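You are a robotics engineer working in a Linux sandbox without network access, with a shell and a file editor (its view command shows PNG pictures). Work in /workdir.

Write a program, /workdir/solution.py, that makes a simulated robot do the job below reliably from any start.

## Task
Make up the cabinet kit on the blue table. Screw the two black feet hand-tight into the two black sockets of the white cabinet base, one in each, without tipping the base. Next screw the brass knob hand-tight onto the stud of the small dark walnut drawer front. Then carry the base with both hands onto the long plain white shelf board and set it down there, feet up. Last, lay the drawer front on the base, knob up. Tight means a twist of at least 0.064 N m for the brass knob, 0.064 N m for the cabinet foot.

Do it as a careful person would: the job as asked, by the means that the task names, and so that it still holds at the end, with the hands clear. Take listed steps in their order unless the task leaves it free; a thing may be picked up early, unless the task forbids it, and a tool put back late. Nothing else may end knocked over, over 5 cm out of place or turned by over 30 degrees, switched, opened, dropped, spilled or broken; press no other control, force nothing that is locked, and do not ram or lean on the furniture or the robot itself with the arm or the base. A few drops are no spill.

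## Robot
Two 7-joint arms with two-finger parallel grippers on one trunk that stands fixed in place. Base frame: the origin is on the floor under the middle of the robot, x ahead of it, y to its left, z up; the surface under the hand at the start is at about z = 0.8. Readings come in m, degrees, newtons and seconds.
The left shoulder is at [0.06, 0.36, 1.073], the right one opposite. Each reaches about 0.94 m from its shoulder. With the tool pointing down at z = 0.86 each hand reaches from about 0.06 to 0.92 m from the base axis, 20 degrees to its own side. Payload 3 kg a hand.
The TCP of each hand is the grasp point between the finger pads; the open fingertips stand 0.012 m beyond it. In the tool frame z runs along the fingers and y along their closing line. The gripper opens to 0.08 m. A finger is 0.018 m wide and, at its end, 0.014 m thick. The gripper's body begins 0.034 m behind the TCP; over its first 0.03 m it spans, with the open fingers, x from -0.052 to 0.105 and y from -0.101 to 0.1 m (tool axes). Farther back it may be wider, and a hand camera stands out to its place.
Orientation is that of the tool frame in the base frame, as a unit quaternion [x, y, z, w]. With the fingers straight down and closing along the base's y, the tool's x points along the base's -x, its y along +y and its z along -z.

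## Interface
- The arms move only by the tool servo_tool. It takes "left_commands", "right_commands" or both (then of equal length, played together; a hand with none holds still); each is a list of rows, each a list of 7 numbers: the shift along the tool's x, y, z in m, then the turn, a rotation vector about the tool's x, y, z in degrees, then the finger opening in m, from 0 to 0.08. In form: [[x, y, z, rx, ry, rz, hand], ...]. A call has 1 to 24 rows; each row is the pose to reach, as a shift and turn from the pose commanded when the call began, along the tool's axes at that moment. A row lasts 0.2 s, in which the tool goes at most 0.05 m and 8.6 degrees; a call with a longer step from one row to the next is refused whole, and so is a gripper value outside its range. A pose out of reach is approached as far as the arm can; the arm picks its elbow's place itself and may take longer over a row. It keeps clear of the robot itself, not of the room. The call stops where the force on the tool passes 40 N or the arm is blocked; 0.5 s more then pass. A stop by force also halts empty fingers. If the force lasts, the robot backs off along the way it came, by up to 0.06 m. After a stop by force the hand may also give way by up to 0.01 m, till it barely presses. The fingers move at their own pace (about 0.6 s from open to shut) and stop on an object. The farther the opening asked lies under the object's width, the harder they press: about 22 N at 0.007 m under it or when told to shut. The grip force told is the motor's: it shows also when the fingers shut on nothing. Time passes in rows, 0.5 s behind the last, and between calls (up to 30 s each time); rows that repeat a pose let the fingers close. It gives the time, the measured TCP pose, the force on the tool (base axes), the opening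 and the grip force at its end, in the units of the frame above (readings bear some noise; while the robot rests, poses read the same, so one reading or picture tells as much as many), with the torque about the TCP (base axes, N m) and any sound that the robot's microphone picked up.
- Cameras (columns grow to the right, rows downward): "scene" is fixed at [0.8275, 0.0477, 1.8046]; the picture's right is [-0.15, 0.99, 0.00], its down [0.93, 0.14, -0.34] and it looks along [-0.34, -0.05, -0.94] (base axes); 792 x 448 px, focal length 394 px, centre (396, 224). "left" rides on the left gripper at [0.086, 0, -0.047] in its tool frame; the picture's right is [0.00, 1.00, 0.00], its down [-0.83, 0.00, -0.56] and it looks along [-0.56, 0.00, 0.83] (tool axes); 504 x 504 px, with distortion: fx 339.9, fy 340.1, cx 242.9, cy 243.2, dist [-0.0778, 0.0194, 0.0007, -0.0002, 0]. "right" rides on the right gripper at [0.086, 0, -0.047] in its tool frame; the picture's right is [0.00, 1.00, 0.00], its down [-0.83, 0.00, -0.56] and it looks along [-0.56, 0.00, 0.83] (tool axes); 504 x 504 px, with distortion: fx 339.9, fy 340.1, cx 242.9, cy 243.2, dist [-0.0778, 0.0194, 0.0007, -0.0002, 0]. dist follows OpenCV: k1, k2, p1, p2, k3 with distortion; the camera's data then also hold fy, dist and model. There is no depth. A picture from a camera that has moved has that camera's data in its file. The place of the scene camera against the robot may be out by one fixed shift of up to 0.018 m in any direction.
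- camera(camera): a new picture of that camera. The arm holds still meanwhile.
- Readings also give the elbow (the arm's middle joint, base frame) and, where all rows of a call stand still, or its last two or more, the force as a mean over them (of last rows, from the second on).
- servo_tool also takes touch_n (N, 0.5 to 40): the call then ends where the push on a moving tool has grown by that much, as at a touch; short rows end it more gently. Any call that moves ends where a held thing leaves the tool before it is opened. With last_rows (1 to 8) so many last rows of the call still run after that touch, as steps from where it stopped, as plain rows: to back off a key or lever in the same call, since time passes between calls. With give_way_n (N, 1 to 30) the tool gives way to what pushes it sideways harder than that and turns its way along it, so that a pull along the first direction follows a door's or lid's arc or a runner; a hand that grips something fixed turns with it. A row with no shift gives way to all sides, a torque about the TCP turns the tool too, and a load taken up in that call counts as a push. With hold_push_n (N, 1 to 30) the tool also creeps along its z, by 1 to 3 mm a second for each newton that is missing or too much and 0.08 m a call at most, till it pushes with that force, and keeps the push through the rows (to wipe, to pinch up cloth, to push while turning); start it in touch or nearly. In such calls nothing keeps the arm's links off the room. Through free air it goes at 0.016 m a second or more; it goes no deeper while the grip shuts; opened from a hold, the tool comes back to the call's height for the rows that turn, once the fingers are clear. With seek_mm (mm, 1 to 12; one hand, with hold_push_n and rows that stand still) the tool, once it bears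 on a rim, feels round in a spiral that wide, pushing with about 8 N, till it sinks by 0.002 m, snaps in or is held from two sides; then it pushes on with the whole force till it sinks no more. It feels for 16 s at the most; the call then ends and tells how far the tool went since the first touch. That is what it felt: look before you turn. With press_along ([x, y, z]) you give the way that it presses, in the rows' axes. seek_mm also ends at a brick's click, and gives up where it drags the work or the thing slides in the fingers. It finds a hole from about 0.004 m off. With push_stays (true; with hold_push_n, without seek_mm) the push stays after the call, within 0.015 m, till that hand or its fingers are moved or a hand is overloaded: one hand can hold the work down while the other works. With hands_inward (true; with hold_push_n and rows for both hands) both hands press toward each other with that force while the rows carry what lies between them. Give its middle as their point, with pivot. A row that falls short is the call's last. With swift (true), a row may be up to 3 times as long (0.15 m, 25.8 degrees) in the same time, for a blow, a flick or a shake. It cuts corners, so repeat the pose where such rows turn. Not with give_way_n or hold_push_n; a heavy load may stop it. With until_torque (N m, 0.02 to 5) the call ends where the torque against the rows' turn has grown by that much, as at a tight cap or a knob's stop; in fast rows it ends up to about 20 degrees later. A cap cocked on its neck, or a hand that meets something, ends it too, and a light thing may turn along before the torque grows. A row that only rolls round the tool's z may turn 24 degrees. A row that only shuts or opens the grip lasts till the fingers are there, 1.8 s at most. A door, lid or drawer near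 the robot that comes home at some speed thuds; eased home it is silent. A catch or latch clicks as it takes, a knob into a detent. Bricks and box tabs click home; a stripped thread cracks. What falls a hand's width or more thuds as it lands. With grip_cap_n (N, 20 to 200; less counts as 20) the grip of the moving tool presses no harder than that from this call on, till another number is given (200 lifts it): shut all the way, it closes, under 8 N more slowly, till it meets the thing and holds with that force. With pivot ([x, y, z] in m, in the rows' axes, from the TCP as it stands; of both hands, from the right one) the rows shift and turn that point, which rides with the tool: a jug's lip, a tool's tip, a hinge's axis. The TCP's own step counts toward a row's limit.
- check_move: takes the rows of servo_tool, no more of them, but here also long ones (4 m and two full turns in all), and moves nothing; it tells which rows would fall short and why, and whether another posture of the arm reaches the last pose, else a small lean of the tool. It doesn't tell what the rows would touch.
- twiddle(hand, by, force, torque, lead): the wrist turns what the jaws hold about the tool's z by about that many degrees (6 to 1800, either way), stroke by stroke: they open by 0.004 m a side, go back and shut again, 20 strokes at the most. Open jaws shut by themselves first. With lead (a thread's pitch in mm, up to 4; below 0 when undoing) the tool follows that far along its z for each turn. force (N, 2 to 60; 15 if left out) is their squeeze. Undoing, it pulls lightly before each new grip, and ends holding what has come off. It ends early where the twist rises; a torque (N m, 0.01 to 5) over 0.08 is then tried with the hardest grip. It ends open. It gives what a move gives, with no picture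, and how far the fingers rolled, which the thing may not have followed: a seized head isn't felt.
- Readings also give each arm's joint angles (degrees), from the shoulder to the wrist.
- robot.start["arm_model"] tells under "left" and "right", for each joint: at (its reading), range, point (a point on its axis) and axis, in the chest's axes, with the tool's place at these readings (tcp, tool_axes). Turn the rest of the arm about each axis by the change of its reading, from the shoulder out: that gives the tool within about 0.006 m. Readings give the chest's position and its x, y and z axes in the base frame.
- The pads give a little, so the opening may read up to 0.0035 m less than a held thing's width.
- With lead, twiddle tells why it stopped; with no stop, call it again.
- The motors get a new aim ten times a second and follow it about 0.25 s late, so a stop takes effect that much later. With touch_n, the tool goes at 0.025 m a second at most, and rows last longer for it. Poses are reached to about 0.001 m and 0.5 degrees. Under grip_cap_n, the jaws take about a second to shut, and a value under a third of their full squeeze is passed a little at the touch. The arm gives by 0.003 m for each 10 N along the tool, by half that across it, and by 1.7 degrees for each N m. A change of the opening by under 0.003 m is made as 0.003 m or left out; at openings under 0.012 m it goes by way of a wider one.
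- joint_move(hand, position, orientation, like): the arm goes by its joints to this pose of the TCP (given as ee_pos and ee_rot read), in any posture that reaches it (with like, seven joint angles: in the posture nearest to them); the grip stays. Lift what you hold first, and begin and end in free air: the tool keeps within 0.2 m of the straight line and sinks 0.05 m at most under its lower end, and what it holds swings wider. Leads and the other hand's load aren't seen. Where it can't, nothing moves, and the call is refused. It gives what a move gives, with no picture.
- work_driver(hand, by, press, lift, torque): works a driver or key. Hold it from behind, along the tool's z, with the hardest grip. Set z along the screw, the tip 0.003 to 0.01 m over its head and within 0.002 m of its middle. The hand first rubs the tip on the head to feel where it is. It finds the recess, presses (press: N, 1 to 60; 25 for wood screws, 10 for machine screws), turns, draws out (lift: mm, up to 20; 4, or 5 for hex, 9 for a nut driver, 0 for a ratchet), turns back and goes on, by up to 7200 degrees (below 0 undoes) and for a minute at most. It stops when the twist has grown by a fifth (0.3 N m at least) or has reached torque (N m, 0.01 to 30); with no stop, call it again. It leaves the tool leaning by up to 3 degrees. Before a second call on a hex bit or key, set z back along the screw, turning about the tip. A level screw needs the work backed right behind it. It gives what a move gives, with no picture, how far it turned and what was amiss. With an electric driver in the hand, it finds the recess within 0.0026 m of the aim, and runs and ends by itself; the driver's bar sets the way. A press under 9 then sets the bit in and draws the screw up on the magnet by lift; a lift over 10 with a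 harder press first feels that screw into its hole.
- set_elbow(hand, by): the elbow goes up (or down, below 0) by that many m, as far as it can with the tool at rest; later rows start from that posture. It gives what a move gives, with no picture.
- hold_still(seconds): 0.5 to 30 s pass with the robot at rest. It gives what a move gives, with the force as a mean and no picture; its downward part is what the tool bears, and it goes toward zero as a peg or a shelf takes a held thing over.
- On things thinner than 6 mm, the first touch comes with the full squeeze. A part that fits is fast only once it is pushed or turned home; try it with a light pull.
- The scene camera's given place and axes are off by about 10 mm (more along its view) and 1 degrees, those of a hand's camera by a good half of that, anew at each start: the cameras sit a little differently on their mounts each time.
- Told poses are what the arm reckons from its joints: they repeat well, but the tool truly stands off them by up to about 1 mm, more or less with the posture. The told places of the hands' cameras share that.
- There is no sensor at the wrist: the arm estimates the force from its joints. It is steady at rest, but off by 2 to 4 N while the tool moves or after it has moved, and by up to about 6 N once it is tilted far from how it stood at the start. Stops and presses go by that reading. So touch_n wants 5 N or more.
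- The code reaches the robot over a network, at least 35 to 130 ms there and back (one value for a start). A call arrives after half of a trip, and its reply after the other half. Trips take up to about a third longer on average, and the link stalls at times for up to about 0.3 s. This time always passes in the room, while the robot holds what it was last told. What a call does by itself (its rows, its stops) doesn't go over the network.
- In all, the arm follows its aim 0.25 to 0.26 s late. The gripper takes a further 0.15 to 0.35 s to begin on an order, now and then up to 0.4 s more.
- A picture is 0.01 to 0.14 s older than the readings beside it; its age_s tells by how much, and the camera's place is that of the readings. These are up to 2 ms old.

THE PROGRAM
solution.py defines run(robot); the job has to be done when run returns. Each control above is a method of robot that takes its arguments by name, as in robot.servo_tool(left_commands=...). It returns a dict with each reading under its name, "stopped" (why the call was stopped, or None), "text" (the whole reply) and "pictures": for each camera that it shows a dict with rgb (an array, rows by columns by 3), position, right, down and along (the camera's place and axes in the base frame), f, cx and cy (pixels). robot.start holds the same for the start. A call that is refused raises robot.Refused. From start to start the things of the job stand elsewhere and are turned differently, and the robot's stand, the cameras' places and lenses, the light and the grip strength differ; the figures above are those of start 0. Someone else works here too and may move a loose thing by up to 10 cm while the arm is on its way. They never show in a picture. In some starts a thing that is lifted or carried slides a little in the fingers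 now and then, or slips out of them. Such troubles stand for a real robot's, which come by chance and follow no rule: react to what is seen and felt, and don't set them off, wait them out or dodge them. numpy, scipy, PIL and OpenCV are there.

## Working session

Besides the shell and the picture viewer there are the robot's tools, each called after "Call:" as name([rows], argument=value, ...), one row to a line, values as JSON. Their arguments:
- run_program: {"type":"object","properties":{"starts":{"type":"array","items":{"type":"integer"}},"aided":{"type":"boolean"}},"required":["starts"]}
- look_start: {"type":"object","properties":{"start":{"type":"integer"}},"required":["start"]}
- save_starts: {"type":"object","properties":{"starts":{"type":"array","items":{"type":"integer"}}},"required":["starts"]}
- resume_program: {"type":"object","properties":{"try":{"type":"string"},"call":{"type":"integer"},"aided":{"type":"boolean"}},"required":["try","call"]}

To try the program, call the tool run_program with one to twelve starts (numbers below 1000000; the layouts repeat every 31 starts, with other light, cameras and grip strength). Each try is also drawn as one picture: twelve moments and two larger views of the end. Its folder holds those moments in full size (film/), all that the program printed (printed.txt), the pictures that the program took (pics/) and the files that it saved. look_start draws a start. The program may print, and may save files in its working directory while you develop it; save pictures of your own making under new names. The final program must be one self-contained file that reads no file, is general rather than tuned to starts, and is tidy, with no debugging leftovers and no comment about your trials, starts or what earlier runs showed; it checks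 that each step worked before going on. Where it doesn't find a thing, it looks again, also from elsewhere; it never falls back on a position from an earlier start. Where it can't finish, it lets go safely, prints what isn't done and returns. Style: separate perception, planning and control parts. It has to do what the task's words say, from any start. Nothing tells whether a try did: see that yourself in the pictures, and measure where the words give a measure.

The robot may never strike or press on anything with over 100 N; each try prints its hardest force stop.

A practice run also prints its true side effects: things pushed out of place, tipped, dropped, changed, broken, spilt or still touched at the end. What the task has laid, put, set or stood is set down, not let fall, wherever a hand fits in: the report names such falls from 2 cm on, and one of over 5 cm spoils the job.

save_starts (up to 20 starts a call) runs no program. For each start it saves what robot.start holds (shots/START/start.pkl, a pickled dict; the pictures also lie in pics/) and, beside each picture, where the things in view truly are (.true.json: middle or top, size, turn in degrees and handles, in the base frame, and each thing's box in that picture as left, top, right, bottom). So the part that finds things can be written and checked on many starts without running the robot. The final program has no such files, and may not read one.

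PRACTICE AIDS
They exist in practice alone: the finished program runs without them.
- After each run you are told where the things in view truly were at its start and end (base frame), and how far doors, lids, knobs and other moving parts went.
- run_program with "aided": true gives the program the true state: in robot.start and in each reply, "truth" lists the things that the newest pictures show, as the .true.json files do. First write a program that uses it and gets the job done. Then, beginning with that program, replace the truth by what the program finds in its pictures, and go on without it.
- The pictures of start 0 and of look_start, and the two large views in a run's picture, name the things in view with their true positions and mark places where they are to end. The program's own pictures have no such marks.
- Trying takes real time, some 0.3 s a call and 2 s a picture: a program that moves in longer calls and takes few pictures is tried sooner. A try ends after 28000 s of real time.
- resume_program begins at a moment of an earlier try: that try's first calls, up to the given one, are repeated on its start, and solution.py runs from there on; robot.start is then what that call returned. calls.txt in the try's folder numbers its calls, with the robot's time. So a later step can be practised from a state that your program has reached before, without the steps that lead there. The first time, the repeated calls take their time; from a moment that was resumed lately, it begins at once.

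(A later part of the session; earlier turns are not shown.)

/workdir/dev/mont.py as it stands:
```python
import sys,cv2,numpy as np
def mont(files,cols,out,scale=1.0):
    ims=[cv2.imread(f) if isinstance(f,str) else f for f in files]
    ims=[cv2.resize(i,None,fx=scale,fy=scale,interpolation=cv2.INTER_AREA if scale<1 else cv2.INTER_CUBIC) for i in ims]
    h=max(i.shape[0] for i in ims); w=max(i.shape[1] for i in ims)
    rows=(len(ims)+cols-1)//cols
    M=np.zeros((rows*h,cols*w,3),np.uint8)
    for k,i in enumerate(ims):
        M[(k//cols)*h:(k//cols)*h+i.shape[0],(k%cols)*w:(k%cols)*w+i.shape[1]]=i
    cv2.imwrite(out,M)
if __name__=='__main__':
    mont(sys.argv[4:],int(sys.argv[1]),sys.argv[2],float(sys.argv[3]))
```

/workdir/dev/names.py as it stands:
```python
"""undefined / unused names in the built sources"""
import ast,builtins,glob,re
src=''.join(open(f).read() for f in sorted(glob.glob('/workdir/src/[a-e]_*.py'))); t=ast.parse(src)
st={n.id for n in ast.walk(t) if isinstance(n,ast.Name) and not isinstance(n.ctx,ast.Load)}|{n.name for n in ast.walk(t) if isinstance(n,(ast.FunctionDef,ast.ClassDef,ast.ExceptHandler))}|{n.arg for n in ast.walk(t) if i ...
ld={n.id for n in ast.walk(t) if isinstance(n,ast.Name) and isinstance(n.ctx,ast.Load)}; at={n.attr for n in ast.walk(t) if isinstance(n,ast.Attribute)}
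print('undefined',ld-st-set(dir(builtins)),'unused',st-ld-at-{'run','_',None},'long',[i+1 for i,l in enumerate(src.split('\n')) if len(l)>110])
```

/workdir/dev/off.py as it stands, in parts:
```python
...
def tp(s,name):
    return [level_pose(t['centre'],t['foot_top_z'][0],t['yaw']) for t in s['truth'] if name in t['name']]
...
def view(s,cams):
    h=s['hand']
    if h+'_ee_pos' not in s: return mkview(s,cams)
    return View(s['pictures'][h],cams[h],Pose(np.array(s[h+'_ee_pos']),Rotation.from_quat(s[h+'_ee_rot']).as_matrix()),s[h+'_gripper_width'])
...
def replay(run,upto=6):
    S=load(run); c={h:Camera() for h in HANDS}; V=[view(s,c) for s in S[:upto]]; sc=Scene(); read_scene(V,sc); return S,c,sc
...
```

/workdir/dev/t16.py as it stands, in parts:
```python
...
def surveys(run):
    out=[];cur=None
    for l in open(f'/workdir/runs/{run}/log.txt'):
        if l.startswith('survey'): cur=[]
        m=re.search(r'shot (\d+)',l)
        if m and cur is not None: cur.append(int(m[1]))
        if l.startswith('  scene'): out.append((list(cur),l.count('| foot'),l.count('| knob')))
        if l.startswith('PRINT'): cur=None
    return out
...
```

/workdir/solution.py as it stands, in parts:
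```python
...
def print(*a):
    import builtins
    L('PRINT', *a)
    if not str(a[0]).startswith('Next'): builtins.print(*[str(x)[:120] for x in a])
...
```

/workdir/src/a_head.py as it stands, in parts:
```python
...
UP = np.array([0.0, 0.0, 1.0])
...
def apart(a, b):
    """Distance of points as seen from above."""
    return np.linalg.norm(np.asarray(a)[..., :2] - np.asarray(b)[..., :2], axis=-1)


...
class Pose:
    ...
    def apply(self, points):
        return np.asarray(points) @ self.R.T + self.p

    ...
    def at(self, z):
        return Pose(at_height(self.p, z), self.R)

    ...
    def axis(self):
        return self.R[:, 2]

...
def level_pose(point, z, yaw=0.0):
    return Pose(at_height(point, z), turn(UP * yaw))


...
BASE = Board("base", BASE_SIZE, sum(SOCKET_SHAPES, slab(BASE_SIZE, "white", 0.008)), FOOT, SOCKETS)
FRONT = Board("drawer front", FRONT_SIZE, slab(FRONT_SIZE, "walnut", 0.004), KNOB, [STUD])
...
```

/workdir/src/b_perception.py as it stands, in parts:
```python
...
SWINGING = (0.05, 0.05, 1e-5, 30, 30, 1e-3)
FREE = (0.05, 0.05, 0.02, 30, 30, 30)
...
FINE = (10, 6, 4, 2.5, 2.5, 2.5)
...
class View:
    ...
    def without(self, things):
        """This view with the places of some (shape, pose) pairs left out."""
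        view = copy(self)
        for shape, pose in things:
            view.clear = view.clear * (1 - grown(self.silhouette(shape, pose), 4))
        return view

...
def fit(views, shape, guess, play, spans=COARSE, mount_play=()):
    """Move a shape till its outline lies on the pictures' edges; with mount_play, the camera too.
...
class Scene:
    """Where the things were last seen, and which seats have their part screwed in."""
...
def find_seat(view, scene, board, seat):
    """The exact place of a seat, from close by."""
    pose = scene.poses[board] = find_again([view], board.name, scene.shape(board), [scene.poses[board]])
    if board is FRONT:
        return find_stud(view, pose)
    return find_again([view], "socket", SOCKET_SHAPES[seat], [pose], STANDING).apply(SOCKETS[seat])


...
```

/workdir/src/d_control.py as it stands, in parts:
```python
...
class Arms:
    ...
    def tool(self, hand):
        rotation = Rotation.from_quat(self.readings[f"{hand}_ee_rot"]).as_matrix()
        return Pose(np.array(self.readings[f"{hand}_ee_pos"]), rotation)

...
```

Call:
run_program(starts=[0,2,5,30], aided=true)

```text
start 0: the program ran to its end; ended at 367 s after 184 calls; force stops 0; side effects: none; picture: runs/021_start0/film.png
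truly, at the start (base frame, m): upturned cabinet base middle [0.7, 0.0, 0.815], turned -180.0 degrees; walnut drawer front middle [0.811, 0.272, 0.809], turned 175.0 degrees; white cabinet shelf middle [0.345, -0.072, 0.808], turned -89.0 degrees; meter power button middle [0.62, 0.415, 0.836], slid to -0.0 (shut 0.0, open 0.003); cabinet foot middle [0.63, -0.2, 0.839], turned 90.0 degrees; brass knob middle [0.65, 0.2, 0.814], turned 90.0 degrees; moisture meter middle [0.591, 0.415, 0.814], turned 90.0 degrees; cabinet foot middle [0.78, -0.2, 0.839], turned 90.0 degrees; driver direction slider middle [0.511, 0.566, 0.853], slid to 0.01 (shut 0.0, open 0.02); nail batten middle [0.34, 0.42, 0.819], turned 92.0 degrees; cordless driver battery middle [0.638, 0.57, 0.83], turned 90.0 degrees; cordless driver middle [0.53, 0.587, 0.83], turned 90.0 degrees; driver trigger middle [0.52, 0.605, 0.83], slid to -0.0 (shut 0.0, open 0.008); rubber mallet middle [0.255, 0.61, 0.829], turned -90.0 degrees
truly, at the end (base frame, m): upturned cabinet base middle [0.383, 0.029, 0.831], turned 90.0 degrees; walnut drawer front middle [0.384, 0.029, 0.843], turned 180.0 degrees; white cabinet shelf middle [0.345, -0.072, 0.808], turned -89.0 degrees; meter power button middle [0.62, 0.415, 0.836], slid to -0.0 (shut 0.0, open 0.003); driver direction slider middle [0.511, 0.566, 0.853], slid to 0.01 (shut 0.0, open 0.02); moisture meter middle [0.591, 0.415, 0.814], turned 90.0 degrees; nail batten middle [0.34, 0.42, 0.819], turned 92.0 degrees; cordless driver middle [0.53, 0.587, 0.83], turned 90.0 degrees; driver trigger middle [0.52, 0.605, 0.83], slid to -0.0 (shut 0.0, open 0.008); cordless driver battery middle [0.638, 0.57, 0.83], turned 90.0 degrees; cabinet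 foot middle [0.384, 0.119, 0.885], turned -164.0 degrees; fence lock lever middle [0.513, -0.715, 0.852], turned to -0.0 degrees (shut 0.0, open 70.0); rubber mallet middle [0.255, 0.61, 0.829], turned -90.0 degrees; driver chuck middle [0.475, 0.678, 0.83], turned to -0.0 degrees (shut 0.0, open 360.0); table fence middle [0.535, -0.711, 0.82], slid to 0.0 (shut 0.0, open 0.42); cabinet foot middle [0.383, -0.061, 0.885], turned -96.0 degrees
truly, parts that move: meter power button slides from 0 (shut) to 3 (open) mm: -0 at the start, -0 to -0 on the way, -0 at the end; driver direction slider slides from 0 (shut) to 20 (open) mm: 10 at the start, 10 to 10 on the way, 10 at the end; driver trigger slides from 0 (shut) to 8 (open) mm: -0 at the start, -0 to -0 on the way, -0 at the end; first nail slides from 0 (shut) to 20 (open) mm: 0 at the start, 0 to 0 on the way, 0 at the end; driver chuck turns from 0 (shut) to 360 (open) degrees: -0 at the start, -0 to -0 on the way, -0 at the end; third castor fork turns from 0 (shut) to 360 (open) degrees: 0 at the start, 0 to 0 on the way, 0 at the end; third castor wheel turns from 0 (shut) to 360 (open) degrees: -0 at the start, -0 to -0 on the way, -0 at the end; fence lock lever turns from 0 (shut) to 70 (open) degrees: -0 at the start, -0 to -0 on the way, -0 at the end
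The job is done.

start 2: the program ran to its end; ended at 402 s after 203 calls; force stops 0; side effects: none; picture: runs/021_start2/film.png
truly, at the start (base frame, m): upturned cabinet base middle [0.741, 0.007, 0.815], turned -3.0 degrees; walnut drawer front middle [0.858, 0.284, 0.809], turned 29.0 degrees; white cabinet shelf middle [0.379, -0.123, 0.808], turned 81.0 degrees; cabinet foot middle [0.68, -0.2, 0.839], turned 90.0 degrees; cabinet foot middle [0.83, -0.2, 0.839], turned 90.0 degrees; brass knob middle [0.7, 0.2, 0.814], turned 90.0 degrees; meter power button middle [0.67, 0.415, 0.836], slid to -0.0 (shut 0.0, open 0.003); moisture meter middle [0.641, 0.415, 0.814], turned 90.0 degrees; nail batten middle [0.39, 0.42, 0.819], turned 92.0 degrees; driver direction slider middle [0.561, 0.566, 0.853], slid to 0.01 (shut 0.0, open 0.02); fence lock lever middle [0.563, -0.715, 0.852], turned to -0.0 degrees (shut 0.0, open 70.0); cordless driver middle [0.58, 0.587, 0.83], turned 90.0 degrees; table fence middle [0.585, -0.711, 0.82], slid to 0.0 (shut 0.0, open 0.42)
truly, at the end (base frame, m): upturned cabinet base middle [0.38, -0.122, 0.831], turned -98.0 degrees; walnut drawer front middle [0.38, -0.123, 0.843], turned -8.0 degrees; white cabinet shelf middle [0.379, -0.123, 0.808], turned 81.0 degrees; first nail middle [0.392, 0.36, 0.854], slid to 0.0 (shut 0.0, open 0.02); nail batten middle [0.39, 0.42, 0.819], turned 92.0 degrees; driver direction slider middle [0.561, 0.566, 0.853], slid to 0.01 (shut 0.0, open 0.02); meter power button middle [0.67, 0.415, 0.836], slid to -0.0 (shut 0.0, open 0.003); moisture meter middle [0.641, 0.415, 0.814], turned 90.0 degrees; cordless driver middle [0.58, 0.587, 0.83],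 turned 90.0 degrees; cabinet foot middle [0.368, -0.212, 0.885], turned -78.0 degrees; driver trigger middle [0.57, 0.605, 0.83], slid to -0.0 (shut 0.0, open 0.008); rubber mallet middle [0.305, 0.61, 0.829], turned -90.0 degrees; cordless driver battery middle [0.688, 0.57, 0.83], turned 90.0 degrees; fence lock lever middle [0.563, -0.715, 0.852], turned to -0.0 degrees (shut 0.0, open 70.0); driver chuck middle [0.525, 0.678, 0.83], turned to -0.0 degrees (shut 0.0, open 360.0); table fence middle [0.585, -0.711, 0.82], slid to 0.0 (shut 0.0, open 0.42)
truly, parts that move: meter power button slides from 0 (shut) to 3 (open) mm: -0 at the start, -0 to -0 on the way, -0 at the end; driver direction slider slides from 0 (shut) to 20 (open) mm: 10 at the start, 10 to 10 on the way, 10 at the end; fence lock lever turns from 0 (shut) to 70 (open) degrees: -0 at the start, -0 to -0 on the way, -0 at the end; table fence slides from 0 (shut) to 420 (open) mm: 0 at the start, 0 to 0 on the way, 0 at the end; first nail slides from 0 (shut) to 20 (open) mm: 0 at the start, 0 to 0 on the way, 0 at the end; driver trigger slides from 0 (shut) to 8 (open) mm: -0 at the start, -0 to -0 on the way, -0 at the end; driver chuck turns from 0 (shut) to 360 (open) degrees: -0 at the start, -0 to -0 on the way, -0 at the end; third castor fork turns from 0 (shut) to 360 (open) degrees: 0 at the start, 0 to 0 on the way, 0 at the end
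The job is done.

start 5: the program ran to its end; ended at 403 s after 203 calls; force stops 0; side effects: none; picture: runs/021_start5/film.png
truly, at the start (base frame, m): upturned cabinet base middle [0.75, -0.05, 0.815], turned 180.0 degrees; walnut drawer front middle [0.867, 0.232, 0.809], turned 177.0 degrees; white cabinet shelf middle [0.394, -0.112, 0.808], turned 83.0 degrees; brass knob middle [0.7, 0.15, 0.814], turned 90.0 degrees; meter power button middle [0.67, 0.365, 0.836], slid to -0.0 (shut 0.0, open 0.003); cabinet foot middle [0.68, -0.25, 0.839], turned 90.0 degrees; moisture meter middle [0.641, 0.365, 0.814], turned 90.0 degrees; nail batten middle [0.39, 0.37, 0.819], turned 92.0 degrees; cabinet foot middle [0.83, -0.25, 0.839], turned 90.0 degrees; cordless driver middle [0.58, 0.537, 0.83], turned 90.0 degrees; rubber mallet middle [0.305, 0.56, 0.829], turned -90.0 degrees
truly, at the end (base frame, m): upturned cabinet base middle [0.395, -0.111, 0.831], turned 84.0 degrees; walnut drawer front middle [0.396, -0.112, 0.843], turned 174.0 degrees; white cabinet shelf middle [0.394, -0.112, 0.808], turned 83.0 degrees; first nail middle [0.392, 0.31, 0.854], slid to 0.0 (shut 0.0, open 0.02); nail batten middle [0.39, 0.37, 0.819], turned 92.0 degrees; cordless driver middle [0.58, 0.537, 0.83], turned 90.0 degrees; meter power button middle [0.67, 0.365, 0.836], slid to -0.0 (shut 0.0, open 0.003); moisture meter middle [0.641, 0.365, 0.814], turned 90.0 degrees; cabinet foot middle [0.386, -0.2, 0.885], turned -82.0 degrees; cordless driver battery middle [0.688, 0.52, 0.83], turned 90.0 degrees; brass knob middle [0.396, -0.112, 0.866], turned -73.0 degrees; table fence middle [0.585, -0.761, 0.82], slid to 0.0 (shut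 0.0, open 0.42)
truly, parts that move: meter power button slides from 0 (shut) to 3 (open) mm: -0 at the start, -0 to -0 on the way, -0 at the end; first nail slides from 0 (shut) to 20 (open) mm: 0 at the start, 0 to 0 on the way, 0 at the end; second nail slides from 0 (shut) to 20 (open) mm: 0 at the start, 0 to 0 on the way, 0 at the end; third castor fork turns from 0 (shut) to 360 (open) degrees: 0 at the start, 0 to 0 on the way, 0 at the end; third castor wheel turns from 0 (shut) to 360 (open) degrees: -0 at the start, -0 to -0 on the way, -0 at the end; second castor fork turns from 0 (shut) to 360 (open) degrees: 0 at the start, 0 to 0 on the way, 0 at the end; second castor wheel turns from 0 (shut) to 360 (open) degrees: -0 at the start, -0 to -0 on the way, -0 at the end; table fence slides from 0 (shut) to 420 (open) mm: 0 at the start, 0 to 0 on the way, 0 at the end
The job is done.

start 30: the program ran to its end; ended at 414 s after 204 calls; force stops 0; side effects: none; picture: runs/021_start30/film.png
truly, at the start (base frame, m): upturned cabinet base middle [0.75, 0.0, 0.815], turned -180.0 degrees; walnut drawer front middle [0.802, 0.317, 0.809], turned 111.0 degrees; white cabinet shelf middle [0.372, -0.127, 0.808], turned -83.0 degrees; meter power button middle [0.67, 0.415, 0.836], slid to -0.0 (shut 0.0, open 0.003); cabinet foot middle [0.68, -0.2, 0.839], turned 90.0 degrees; moisture meter middle [0.641, 0.415, 0.814], turned 90.0 degrees; brass knob middle [0.7, 0.2, 0.814], turned 90.0 degrees; driver direction slider middle [0.561, 0.566, 0.853], slid to 0.01 (shut 0.0, open 0.02); nail batten middle [0.39, 0.42, 0.819], turned 92.0 degrees; cordless driver battery middle [0.688, 0.57, 0.83], turned 90.0 degrees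; cordless driver middle [0.58, 0.587, 0.83], turned 90.0 degrees; cabinet foot middle [0.83, -0.2, 0.839], turned 90.0 degrees; driver trigger middle [0.57, 0.605, 0.83], slid to -0.0 (shut 0.0, open 0.008); driver chuck middle [0.525, 0.678, 0.83], turned to -0.0 degrees (shut 0.0, open 360.0); rubber mallet middle [0.305, 0.61, 0.829], turned -90.0 degrees
truly, at the end (base frame, m): upturned cabinet base middle [0.372, -0.127, 0.831], turned 98.0 degrees; walnut drawer front middle [0.372, -0.128, 0.843], turned 8.0 degrees; white cabinet shelf middle [0.372, -0.127, 0.808], turned -83.0 degrees; first nail middle [0.392, 0.36, 0.854], slid to 0.0 (shut 0.0, open 0.02); nail batten middle [0.39, 0.42, 0.819], turned 92.0 degrees; driver direction slider middle [0.561, 0.566, 0.853], slid to 0.01 (shut 0.0, open 0.02); meter power button middle [0.67, 0.415, 0.836], slid to -0.0 (shut 0.0, open 0.003); moisture meter middle [0.641, 0.415, 0.814], turned 90.0 degrees; cordless driver middle [0.58, 0.587, 0.83], turned 90.0 degrees; cabinet foot middle [0.384, -0.217, 0.885], turned -82.0 degrees; driver trigger middle [0.57, 0.605, 0.83], slid to -0.0 (shut 0.0, open 0.008); rubber mallet middle [0.305, 0.61, 0.829], turned -90.0 degrees; cordless driver battery middle [0.688, 0.57, 0.83], turned 90.0 degrees; fence lock lever middle [0.563, -0.715, 0.852], turned to -0.0 degrees (shut 0.0, open 70.0); driver chuck middle [0.525, 0.678, 0.83], turned to -0.0 degrees (shut 0.0, open 360.0); table fence middle [0.585, -0.711, 0.82], slid to 0.0 (shut 0.0, open 0.42)
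truly, parts that move: meter power button slides from 0 (shut) to 3 (open) mm: -0 at the start, -0 to -0 on the way, -0 at the end; driver direction slider slides from 0 (shut) to 20 (open) mm: 10 at the start, 10 to 10 on the way, 10 at the end; driver trigger slides from 0 (shut) to 8 (open) mm: -0 at the start, -0 to -0 on the way, -0 at the end; driver chuck turns from 0 (shut) to 360 (open) degrees: -0 at the start, -0 to -0 on the way, -0 at the end; first nail slides from 0 (shut) to 20 (open) mm: 0 at the start, 0 to 0 on the way, 0 at the end; third castor fork turns from 0 (shut) to 360 (open) degrees: 0 at the start, 0 to 0 on the way, 0 at the end; third castor wheel turns from 0 (shut) to 360 (open) degrees: -0 at the start, -0 to -0 on the way, -0 at the end; fence lock lever turns from 0 (shut) to 70 (open) degrees: -0 at the start, -0 to -0 on the way, -0 at the end
The job is done.
```

```bash
cd /workdir/dev && cp ../solution.py ../dev/good_021.py && cat > st.py <<'EOF'
"""one-paragraph statistics of runs"""
import sys,re,glob,ast
for f in sorted(sum((glob.glob(f'/workdir/runs/{a}*/log.txt') for a in sys.argv[1:]),[])):
    L=open(f).read().split('\n'); o=[]; sc={}; n=0; tilt=0; stage=''; like=[]
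    for l in L:
        m=re.match(r'  \[(\d+)\]',l)
        if m: n=int(m[1])
        if l.startswith('PRINT Next'): stage=l.split()[2]
        if m:=re.match(r'    again (\S+) ([\d.]+)',l): sc[m[1]]=min(sc.get(m[1],1),float(m[2]))
        elif m:=re.match(r'    held \[(.*?)\] tilt ([\d.]+)',l):
            v=[float(x) for x in m[1].split()]
            if max(map(abs,v))>2.5 or float(m[2])>1.2: o.append(f'held{v}/{m[2]}'.replace(' ',''))
        elif m:=re.match(r'    touch (\S+)',l): o.append('t'+m[1])
        elif m:=re.match(r'    turned (\S+) Tz (\S+)',l): o.append(f'{float(m[1]):.0f}'+('!' if float(m[2])>0.55 else ''))
        elif m:=re.match(r'      truth base .*\] \S+ (\d+)',l): tilt=max(tilt,int(m[1])) if stage=='screw' else tilt
        elif l.startswith(('PRINT Setback','    AGAIN','PRINT Not')): o.append(f'<{n} {l.strip().replace("PRINT ","")[:95]}>')
        elif l.startswith(('swing','drag','stand_up','retighten','carry_base','lay_front','is_attached','    ->')): o.append(l.split()[-1] if '->' in l else l.split()[0].upper()[:5])
        elif l.startswith('  scene'):
            like+=map(float,re.findall(r'like ([\d.]+)',l))
            if not l.startswith('  scene []'): o.append(f'<{n} missing {l.split("]")[0][9:]}>')
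    print(f.split('/')[-2],' '.join(o),'| min',*[f'{k} {v}' for k,v in sc.items() if v<0.75],'like',min(like,default=0),'tilt' if tilt else '',tilt or '')
EOF
python3 st.py 021; grep -h -E "held|seat" ../runs/021*/log.txt | sed -E 's/held \[[^]]*\]//' | paste - - | tr -s ' ' | cut -c1-150
```

```text
021_start0 t5.7 -0 0! SWING -16 6 held[-2.7,4.7,14.8]/4.0 t3.7 -0 1 6 t3.1 3 -0 3 CARRY LAY_F t0.3 | min foot 0.57 knob 0.61 like 0.79  
021_start2 t4.6 0 0 6 SWING -3 6! t4.5 0 0 7 DRAG t-0.2 t3.3 2 0 2 6 CARRY LAY_F t0.2 | min foot 0.65 base 0.74 knob 0.65 like 0.8  
021_start30 t4.4 -0 0 6! SWING -6 6 t4.5 -0 0 7 held[-0.1,-0.8,0.0]/2.5 t2.8 4 0 1 5 CARRY DRAG t0.2 CARRY LAY_F t0.8 | min foot 0.59 like 0.77  
021_start5 t4.7 0 0 3 SWING -7 4 t4.0 0 -0 6 DRAG t0.2 held[-1.5,0.2,-0.0]/1.3 t3.4 4 -0 0 2 5 CARRY LAY_F t1.1 | min foot 0.67 knob 0.62 like 0.8  
 tilt 1.1 err [-0.4 0.7 0.3] 1	 seat err [1.2 0.9 0. ] by board [1.1 0.9 0. ]
 tilt 4.0 err [ 0.3 -2.6 1.2] 4	 tilt 0.4 err [ 0.3 0.2 -1.1] 0
 seat err [1.2 0.3 0. ] by board [1.2 0.4 0. ]	 tilt 0.8 err [-0. 0. 0.4] 0
 seat err [0.5 1. 0. ] by board [0.3 0.7 0. ]	 tilt 0.6 err [-0.6 0.2 0.3] 0
 seat err [-0.5 1.5 -0. ] by board [-0.5 1.7 -0. ]	 tilt 0.8 err [-0.4 0. 0.7] 1
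 seat err [-0.4 0.4 -0. ] by board [-0. 0.4 -0. ]	 tilt 0.8 err [0. 0.5 0.3] 0
 seat err [0.5 0.6 0. ] by board [-0.5 -1.3 0. ]	 tilt 0.6 err [ 0.1 -0.5 -0.1] 0
 seat err [ 0.7 0. -0. ] by board [ 0.8 0.2 -0. ]	 tilt 0.5 err [-0.2 -0.5 0.2] 0
 seat err [ 1.8 0.4 -0. ] by board [ 2. 0.5 -0. ]	 tilt 2.5 err [ 0.6 -0.4 0.3] 0
 seat err [ 0.7 1.7 -0. ] by board [-0.4 1.8 -0. ]	 tilt 0.2 err [-0.2 0.9 -0.2] 0
 seat err [ 0.2 0.8 -0. ] by board [ 0.2 0.8 -0. ]	 tilt 0.5 err [0.4 0.5 0.2] 0
 seat err [ 0.7 1.2 -0. ] by board [ 0.6 0.9 -0. ]	 tilt 1.3 err [-0.3 -0.8 -0.1] 0
 seat err [ 0. 0.4 -0. ] by board [-0.4 1. -0. ]	
```

```bash
cd /workdir/dev && cat > t17.py <<'EOF'
from off import *
import re
from multiprocessing import Pool
def one(run):
    S,c,sc=replay(run); out=[]; last=None
    for l in open(f'/workdir/runs/{run}/log.txt'):
        if m:=re.search(r'shot (\d+)',l): i=int(m[1])
        if m:=re.search(r'\| base \[.*?\] (\S+)',l): yaw=float(m[1])
        if l.startswith('    seat err'):
            s=S[i]; v=view(s,c); board=BASE if s['hand']=='right' else FRONT; part=board.part
            f=min(tp(s,part.name),key=lambda p:apart(p.p,v.tool.p)); b=tp(s,board.name)[0]
            if board is BASE: b=level_pose(b.p,0.8,yaw)
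            k=int(np.argmin([apart(b.apply(q),f.p) for q in board.seats]))
            fr,_=fit([v],part.shape,f,FREE); p,_=fit([v],part.shape,fr.at(f.p[2]),SWINGING,FINE)
            q=find_seat(v.without([(part.shape,p)]),Scene({board:b}),board,k); R=v.tool.R; mid=UP*part.profile[-1][1]/2
            out.append((part.name,np.hstack([((q-b.apply(board.seats[k]))@R)[:2]*1e3,((p.apply(mid)-f.apply(mid))@R)[:2]*1e3,np.degrees(-p.axis@R)[:2],(fr.p[2]-f.p[2])*1e3])))
    return out
runs=[f.split('/')[-2] for a in sys.argv[1:] for f in sorted(glob.glob(f'/workdir/runs/{a}*/log.txt'))]
R=sum(Pool(4).map(one,runs),[])
for n in ('foot','knob'):
    X=np.array([x for k,x in R if k==n]); print(n,len(X),'seat xy, mid xy, tilt xy, dz\n',X.mean(0).round(2),'\n',X.std(0).round(2))
EOF
nproc; python3 t17.py 019 020 021
```

```text
2
foot 15 seat xy, mid xy, tilt xy, dz
 [ 1.22 -0.35  0.02 -0.2  -1.07  0.28 -0.8 ] 
 [1.09 1.12 0.79 0.48 3.43 1.06 0.62]
knob 6 seat xy, mid xy, tilt xy, dz
 [-0.82 -0.49 -0.37  0.1   1.18  0.05  0.8 ] 
 [0.44 0.35 0.59 0.44 1.02 0.41 0.57]
```

```bash
cd /workdir && ls && ls dev && wc -l src/* && cat dev/build.sh && cat src/a_head.py
```

```text
dev
pics
runs
shots
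solution.py
src
start0
build.sh
camlib.py
colors.py
ed.py
exp1.py
exp2.py
exp3.py
exp4.py
exp5.py
good_021.py
lay.py
lg.py
lib0.py
log.py
m.png
m2.png
mont.py
names.py
off.py
rec.py
short.py
st.py
summ.py
t1.py
t10.py
t11.py
t12.py
t13.py
t14.py
t15.py
t16.py
t17.py
t2.py
t3.py
t4.py
t5.py
t6.py
t7.py
t8.py
t9.py
x1.py
  248 src/a_head.py
  539 src/b_perception.py
  446 src/c_planning.py
  151 src/d_control.py
  311 src/e_job.py
 1695 total
#!/bin/bash
# usage: build.sh [dev tails...]
cd /workdir; cat src/[a-e]_*.py "$@" > solution.py; python3 -m py_compile solution.py && wc -l solution.py; rm -rf __pycache__
python3 dev/names.py
"""Make up the cabinet kit: feet into the base, knob onto the drawer front,
base onto the shelf with both hands, drawer front onto the base.

The file has five parts: geometry and the kit's shapes, perception, planning,
control, and the job. Lengths are in m, angles in degrees, forces in N.
"""
from contextlib import suppress
from copy import copy
from dataclasses import dataclass, field
from functools import partial
from itertools import product

import cv2
import numpy as np
from scipy import ndimage
from scipy.spatial import ConvexHull
from scipy.spatial.transform import Rotation


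class Setback(Exception):
    """A step went wrong, or a thing is not where it was: let go, look again and go on."""


# =============================================================================
# Geometry and the kit's shapes
# =============================================================================

UP = np.array([0.0, 0.0, 1.0])
HANDS = ("left", "right")


def turn(vector):
    """Rotation matrix of a rotation vector in degrees."""
    return Rotation.from_rotvec(np.array(vector, float), degrees=True).as_matrix()


def turn_vector(matrix):
    return Rotation.from_matrix(matrix).as_rotvec(degrees=True)


def wrap(angle, period=360.0):
    return (angle + period / 2) % period - period / 2


def heading(vector):
    return float(np.degrees(np.arctan2(vector[1], vector[0])))


def direction(angle):
    return turn(UP * angle)[:, 0]


def at_height(point, z):
    return np.array([point[0], point[1], z])


def apart(a, b):
    """Distance of points as seen from above."""
    return np.linalg.norm(np.asarray(a)[..., :2] - np.asarray(b)[..., :2], axis=-1)


def lean_of(axis):
    """The level rotation vector that takes the vertical to this axis."""
    hinge = np.cross(UP, axis)
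    size = np.linalg.norm(hinge)
    angle = np.degrees(np.arctan2(size, axis[2]))
    return hinge / size * angle if size > 1e-9 else np.array([angle, 0.0, 0.0])


@dataclass(eq=False)
class Pose:
    p: np.ndarray
    R: np.ndarray = field(default_factory=lambda: np.eye(3))

    def apply(self, points):
        return np.asarray(points) @ self.R.T + self.p

    def __matmul__(self, other):
        return Pose(self.apply(other.p), self.R @ other.R)

    def inverse(self):
        return Pose(-self.R.T @ self.p, self.R.T)

    def shifted(self, by):
        return Pose(self.p + by, self.R)

    def at(self, z):
        return Pose(at_height(self.p, z), self.R)

    def turned(self, vector, about):
        """This pose, turned about a point."""
        rotation = turn(vector)
        return Pose(about + rotation @ (self.p - about), rotation @ self.R)

    @property
    def axis(self):
        return self.R[:, 2]

    @property
    def yaw(self):
        return heading(self.R[:, 0])

    @property
    def tilt(self):
        return float(np.linalg.norm(lean_of(self.axis)))


ORIGIN = Pose(np.zeros(3))


def level_pose(point, z, yaw=0.0):
    return Pose(at_height(point, z), turn(UP * yaw))


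class Piece:
    """A convex solid of one colour, with sample points along its edges."""

    def __init__(self, vertices, colour, spacing, edges_above=-1.0):
        self.vertices, self.colour = np.array(vertices, float), colour
        hull = ConvexHull(self.vertices)
        self.planes = np.unique(hull.equations.round(7), axis=0)
        samples = []
        for face, neighbours in enumerate(hull.neighbors):
            for other in neighbours[neighbours > face]:
                first, second = hull.equations[[face, other], :3]
                a, b = self.vertices[np.intersect1d(hull.simplices[face], hull.simplices[other])]
                if first @ second > 0.9999 or min(a[2], b[2]) < edges_above:
                    continue
                length = np.linalg.norm(b - a)
                count = max(1, round(length / spacing))
                samples += [(a + (b - a) * (k + 0.5) / count, (b - a) / length, first, second)
                            for k in range(count)]
        self.points, self.tangents, self.face_a, self.face_b = np.swapaxes(samples, 0, 1)

    def crossed_by(self, eye, rays, until):
        """Which of the lines eye + t * ray, with 0 < t < until, pass through the solid."""
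        slope = rays @ self.planes[:, :3].T
        slope[slope == 0] = 1e-12
        t = -(self.planes[:, :3] @ eye + self.planes[:, 3] + 1e-4) / slope
        enters = np.where(slope < 0, t, 0).max(axis=1)
        leaves = np.where(slope > 0, t, until).min(axis=1)
        return enters < np.minimum(leaves, until)


def slab(size, colour, spacing):
    """A board. Only its top edges are used: the lower ones lie in its own shadow."""
    rounded = size - [0.0008, 0.0008, 0.0004]
    corners = np.array(list(product((-0.5, 0.5), (-0.5, 0.5), (0, 1)))) * rounded
    return [Piece(corners, colour, spacing, edges_above=size[2] / 2)]


def lathe(profile, colour, spacing, origin=(0, 0, 0)):
    """A round part, from (radius, height) pairs, bottom first."""
    circle = np.array([direction(angle) for angle in range(0, 360, 10)])
    rings = [circle * radius + UP * z + origin for radius, z in profile]
    return [Piece(np.vstack([low, high]), colour, spacing)
            for low, high in zip(rings, rings[1:]) if high[0, 2] > low[0, 2]]


def vertices_of(shape):
    return np.vstack([piece.vertices for piece in shape])


def pad_shape(opening):
    """The black finger pads, in the tool frame."""
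    boxes = [((-0.0086, 0.0079), (-0.0003, 0.0079)), ((0.0077, 0.008), (0.0005, 0.0095))]
    return [Piece(list(product(x, side * (opening / 2 + np.array(y)), (-0.0054, 0.0106))),
                  "black", 0.001) for side in (-1, 1) for x, y in boxes]


TABLE_Z = 0.8
SHELF_SIZE = np.array([0.55, 0.30, 0.016])
BASE_SIZE = np.array([0.30, 0.20, 0.018])
FRONT_SIZE = np.array([0.16, 0.09, 0.018])
SOCKETS = np.array([[0.09, 0, 0.03], [-0.09, 0, 0.03]])   # their tops, on the base
STUD = UP * FRONT_SIZE[2]                                 # its root, on the drawer front
STUD_LENGTH = 0.006
THREAD_TURN = 540.0                                       # from where a thread takes to its seat

SOCKET_PROFILE = [(0.0246, -0.012), (0.0246, 0)]
FOOT_PROFILE = [(0.0145, 0), (0.0145, 0.0652), (0.0273, 0.0652), (0.0273, 0.0785)]
KNOB_PROFILE = [(0.0107, 0), (0.007, 0.006), (0.007, 0.011), (0.0156, 0.0178), (0.0156, 0.0248),
                (0.0087, 0.0297), (0.001, 0.031)]

SOCKET_SHAPES = [lathe(SOCKET_PROFILE, "black", 0.003, socket) for socket in SOCKETS]


@dataclass(eq=False)
class Part:
    """A kind of screw-on part. Its frame has the origin under it and z along its axis."""
    name: str
    hand: str
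    colour: str
    profile: list
    width: float        # of the head, by which it is held
    head: float         # height of the head's middle
    opening: float      # of the fingers round the head
    pitch: float        # of the thread
    seat_push: float    # keeps the board from turning until the twist is well over hand-tight
    stand_off: float    # held this far beyond its seat, it leaves the seat in the camera's view
    lying_tilt: float   # of its axis when it lies on its side
    righting: float     # it rights itself when let go with this tilt

    def __post_init__(self):
        self.shape = self.shape_at(np.zeros(3))

    def shape_at(self, origin):
        return lathe(self.profile, self.colour, self.width / 15, origin)

    def head_of(self, pose):
        return pose.apply(UP * self.head)

    @property
    def travel(self):
        return self.pitch * THREAD_TURN / 360


FOOT = Part("foot", "right", "black", FOOT_PROFILE, width=0.056, head=0.072, opening=0.08,
            pitch=0.003, seat_push=5, stand_off=0.038, lying_tilt=79, righting=0)
KNOB = Part("knob", "left", "brass", KNOB_PROFILE, width=0.032, head=0.021, opening=0.055,
            pitch=0.002, seat_push=12, stand_off=0.01, lying_tilt=73, righting=15)


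@dataclass(eq=False)
class Board:
    """A kind of board. Its frame has the origin under its middle and x along its length."""
    name: str
    size: np.ndarray
    bare: list
    part: Part = None
    seats: tuple = ()   # where its parts sit when they are screwed home

    def __post_init__(self):
        self.fittings = [self.part.shape_at(seat) for seat in self.seats]

    def rim(self, pose):
        return pose.apply(self.bare[0].points)

    def inset(self, pose, points):
        """How far points lie inside the board's outline, as seen from above."""
        local = (np.asarray(points) - pose.p) @ turn(UP * pose.yaw)
        return np.min(self.size[:2] / 2 - np.abs(local[..., :2]), axis=-1)


SHELF = Board("shelf", SHELF_SIZE, slab(SHELF_SIZE, "white", 0.012))
BASE = Board("base", BASE_SIZE, sum(SOCKET_SHAPES, slab(BASE_SIZE, "white", 0.008)), FOOT, SOCKETS)
FRONT = Board("drawer front", FRONT_SIZE, slab(FRONT_SIZE, "walnut", 0.004), KNOB, [STUD])
BOARDS = (SHELF, BASE, FRONT)
```

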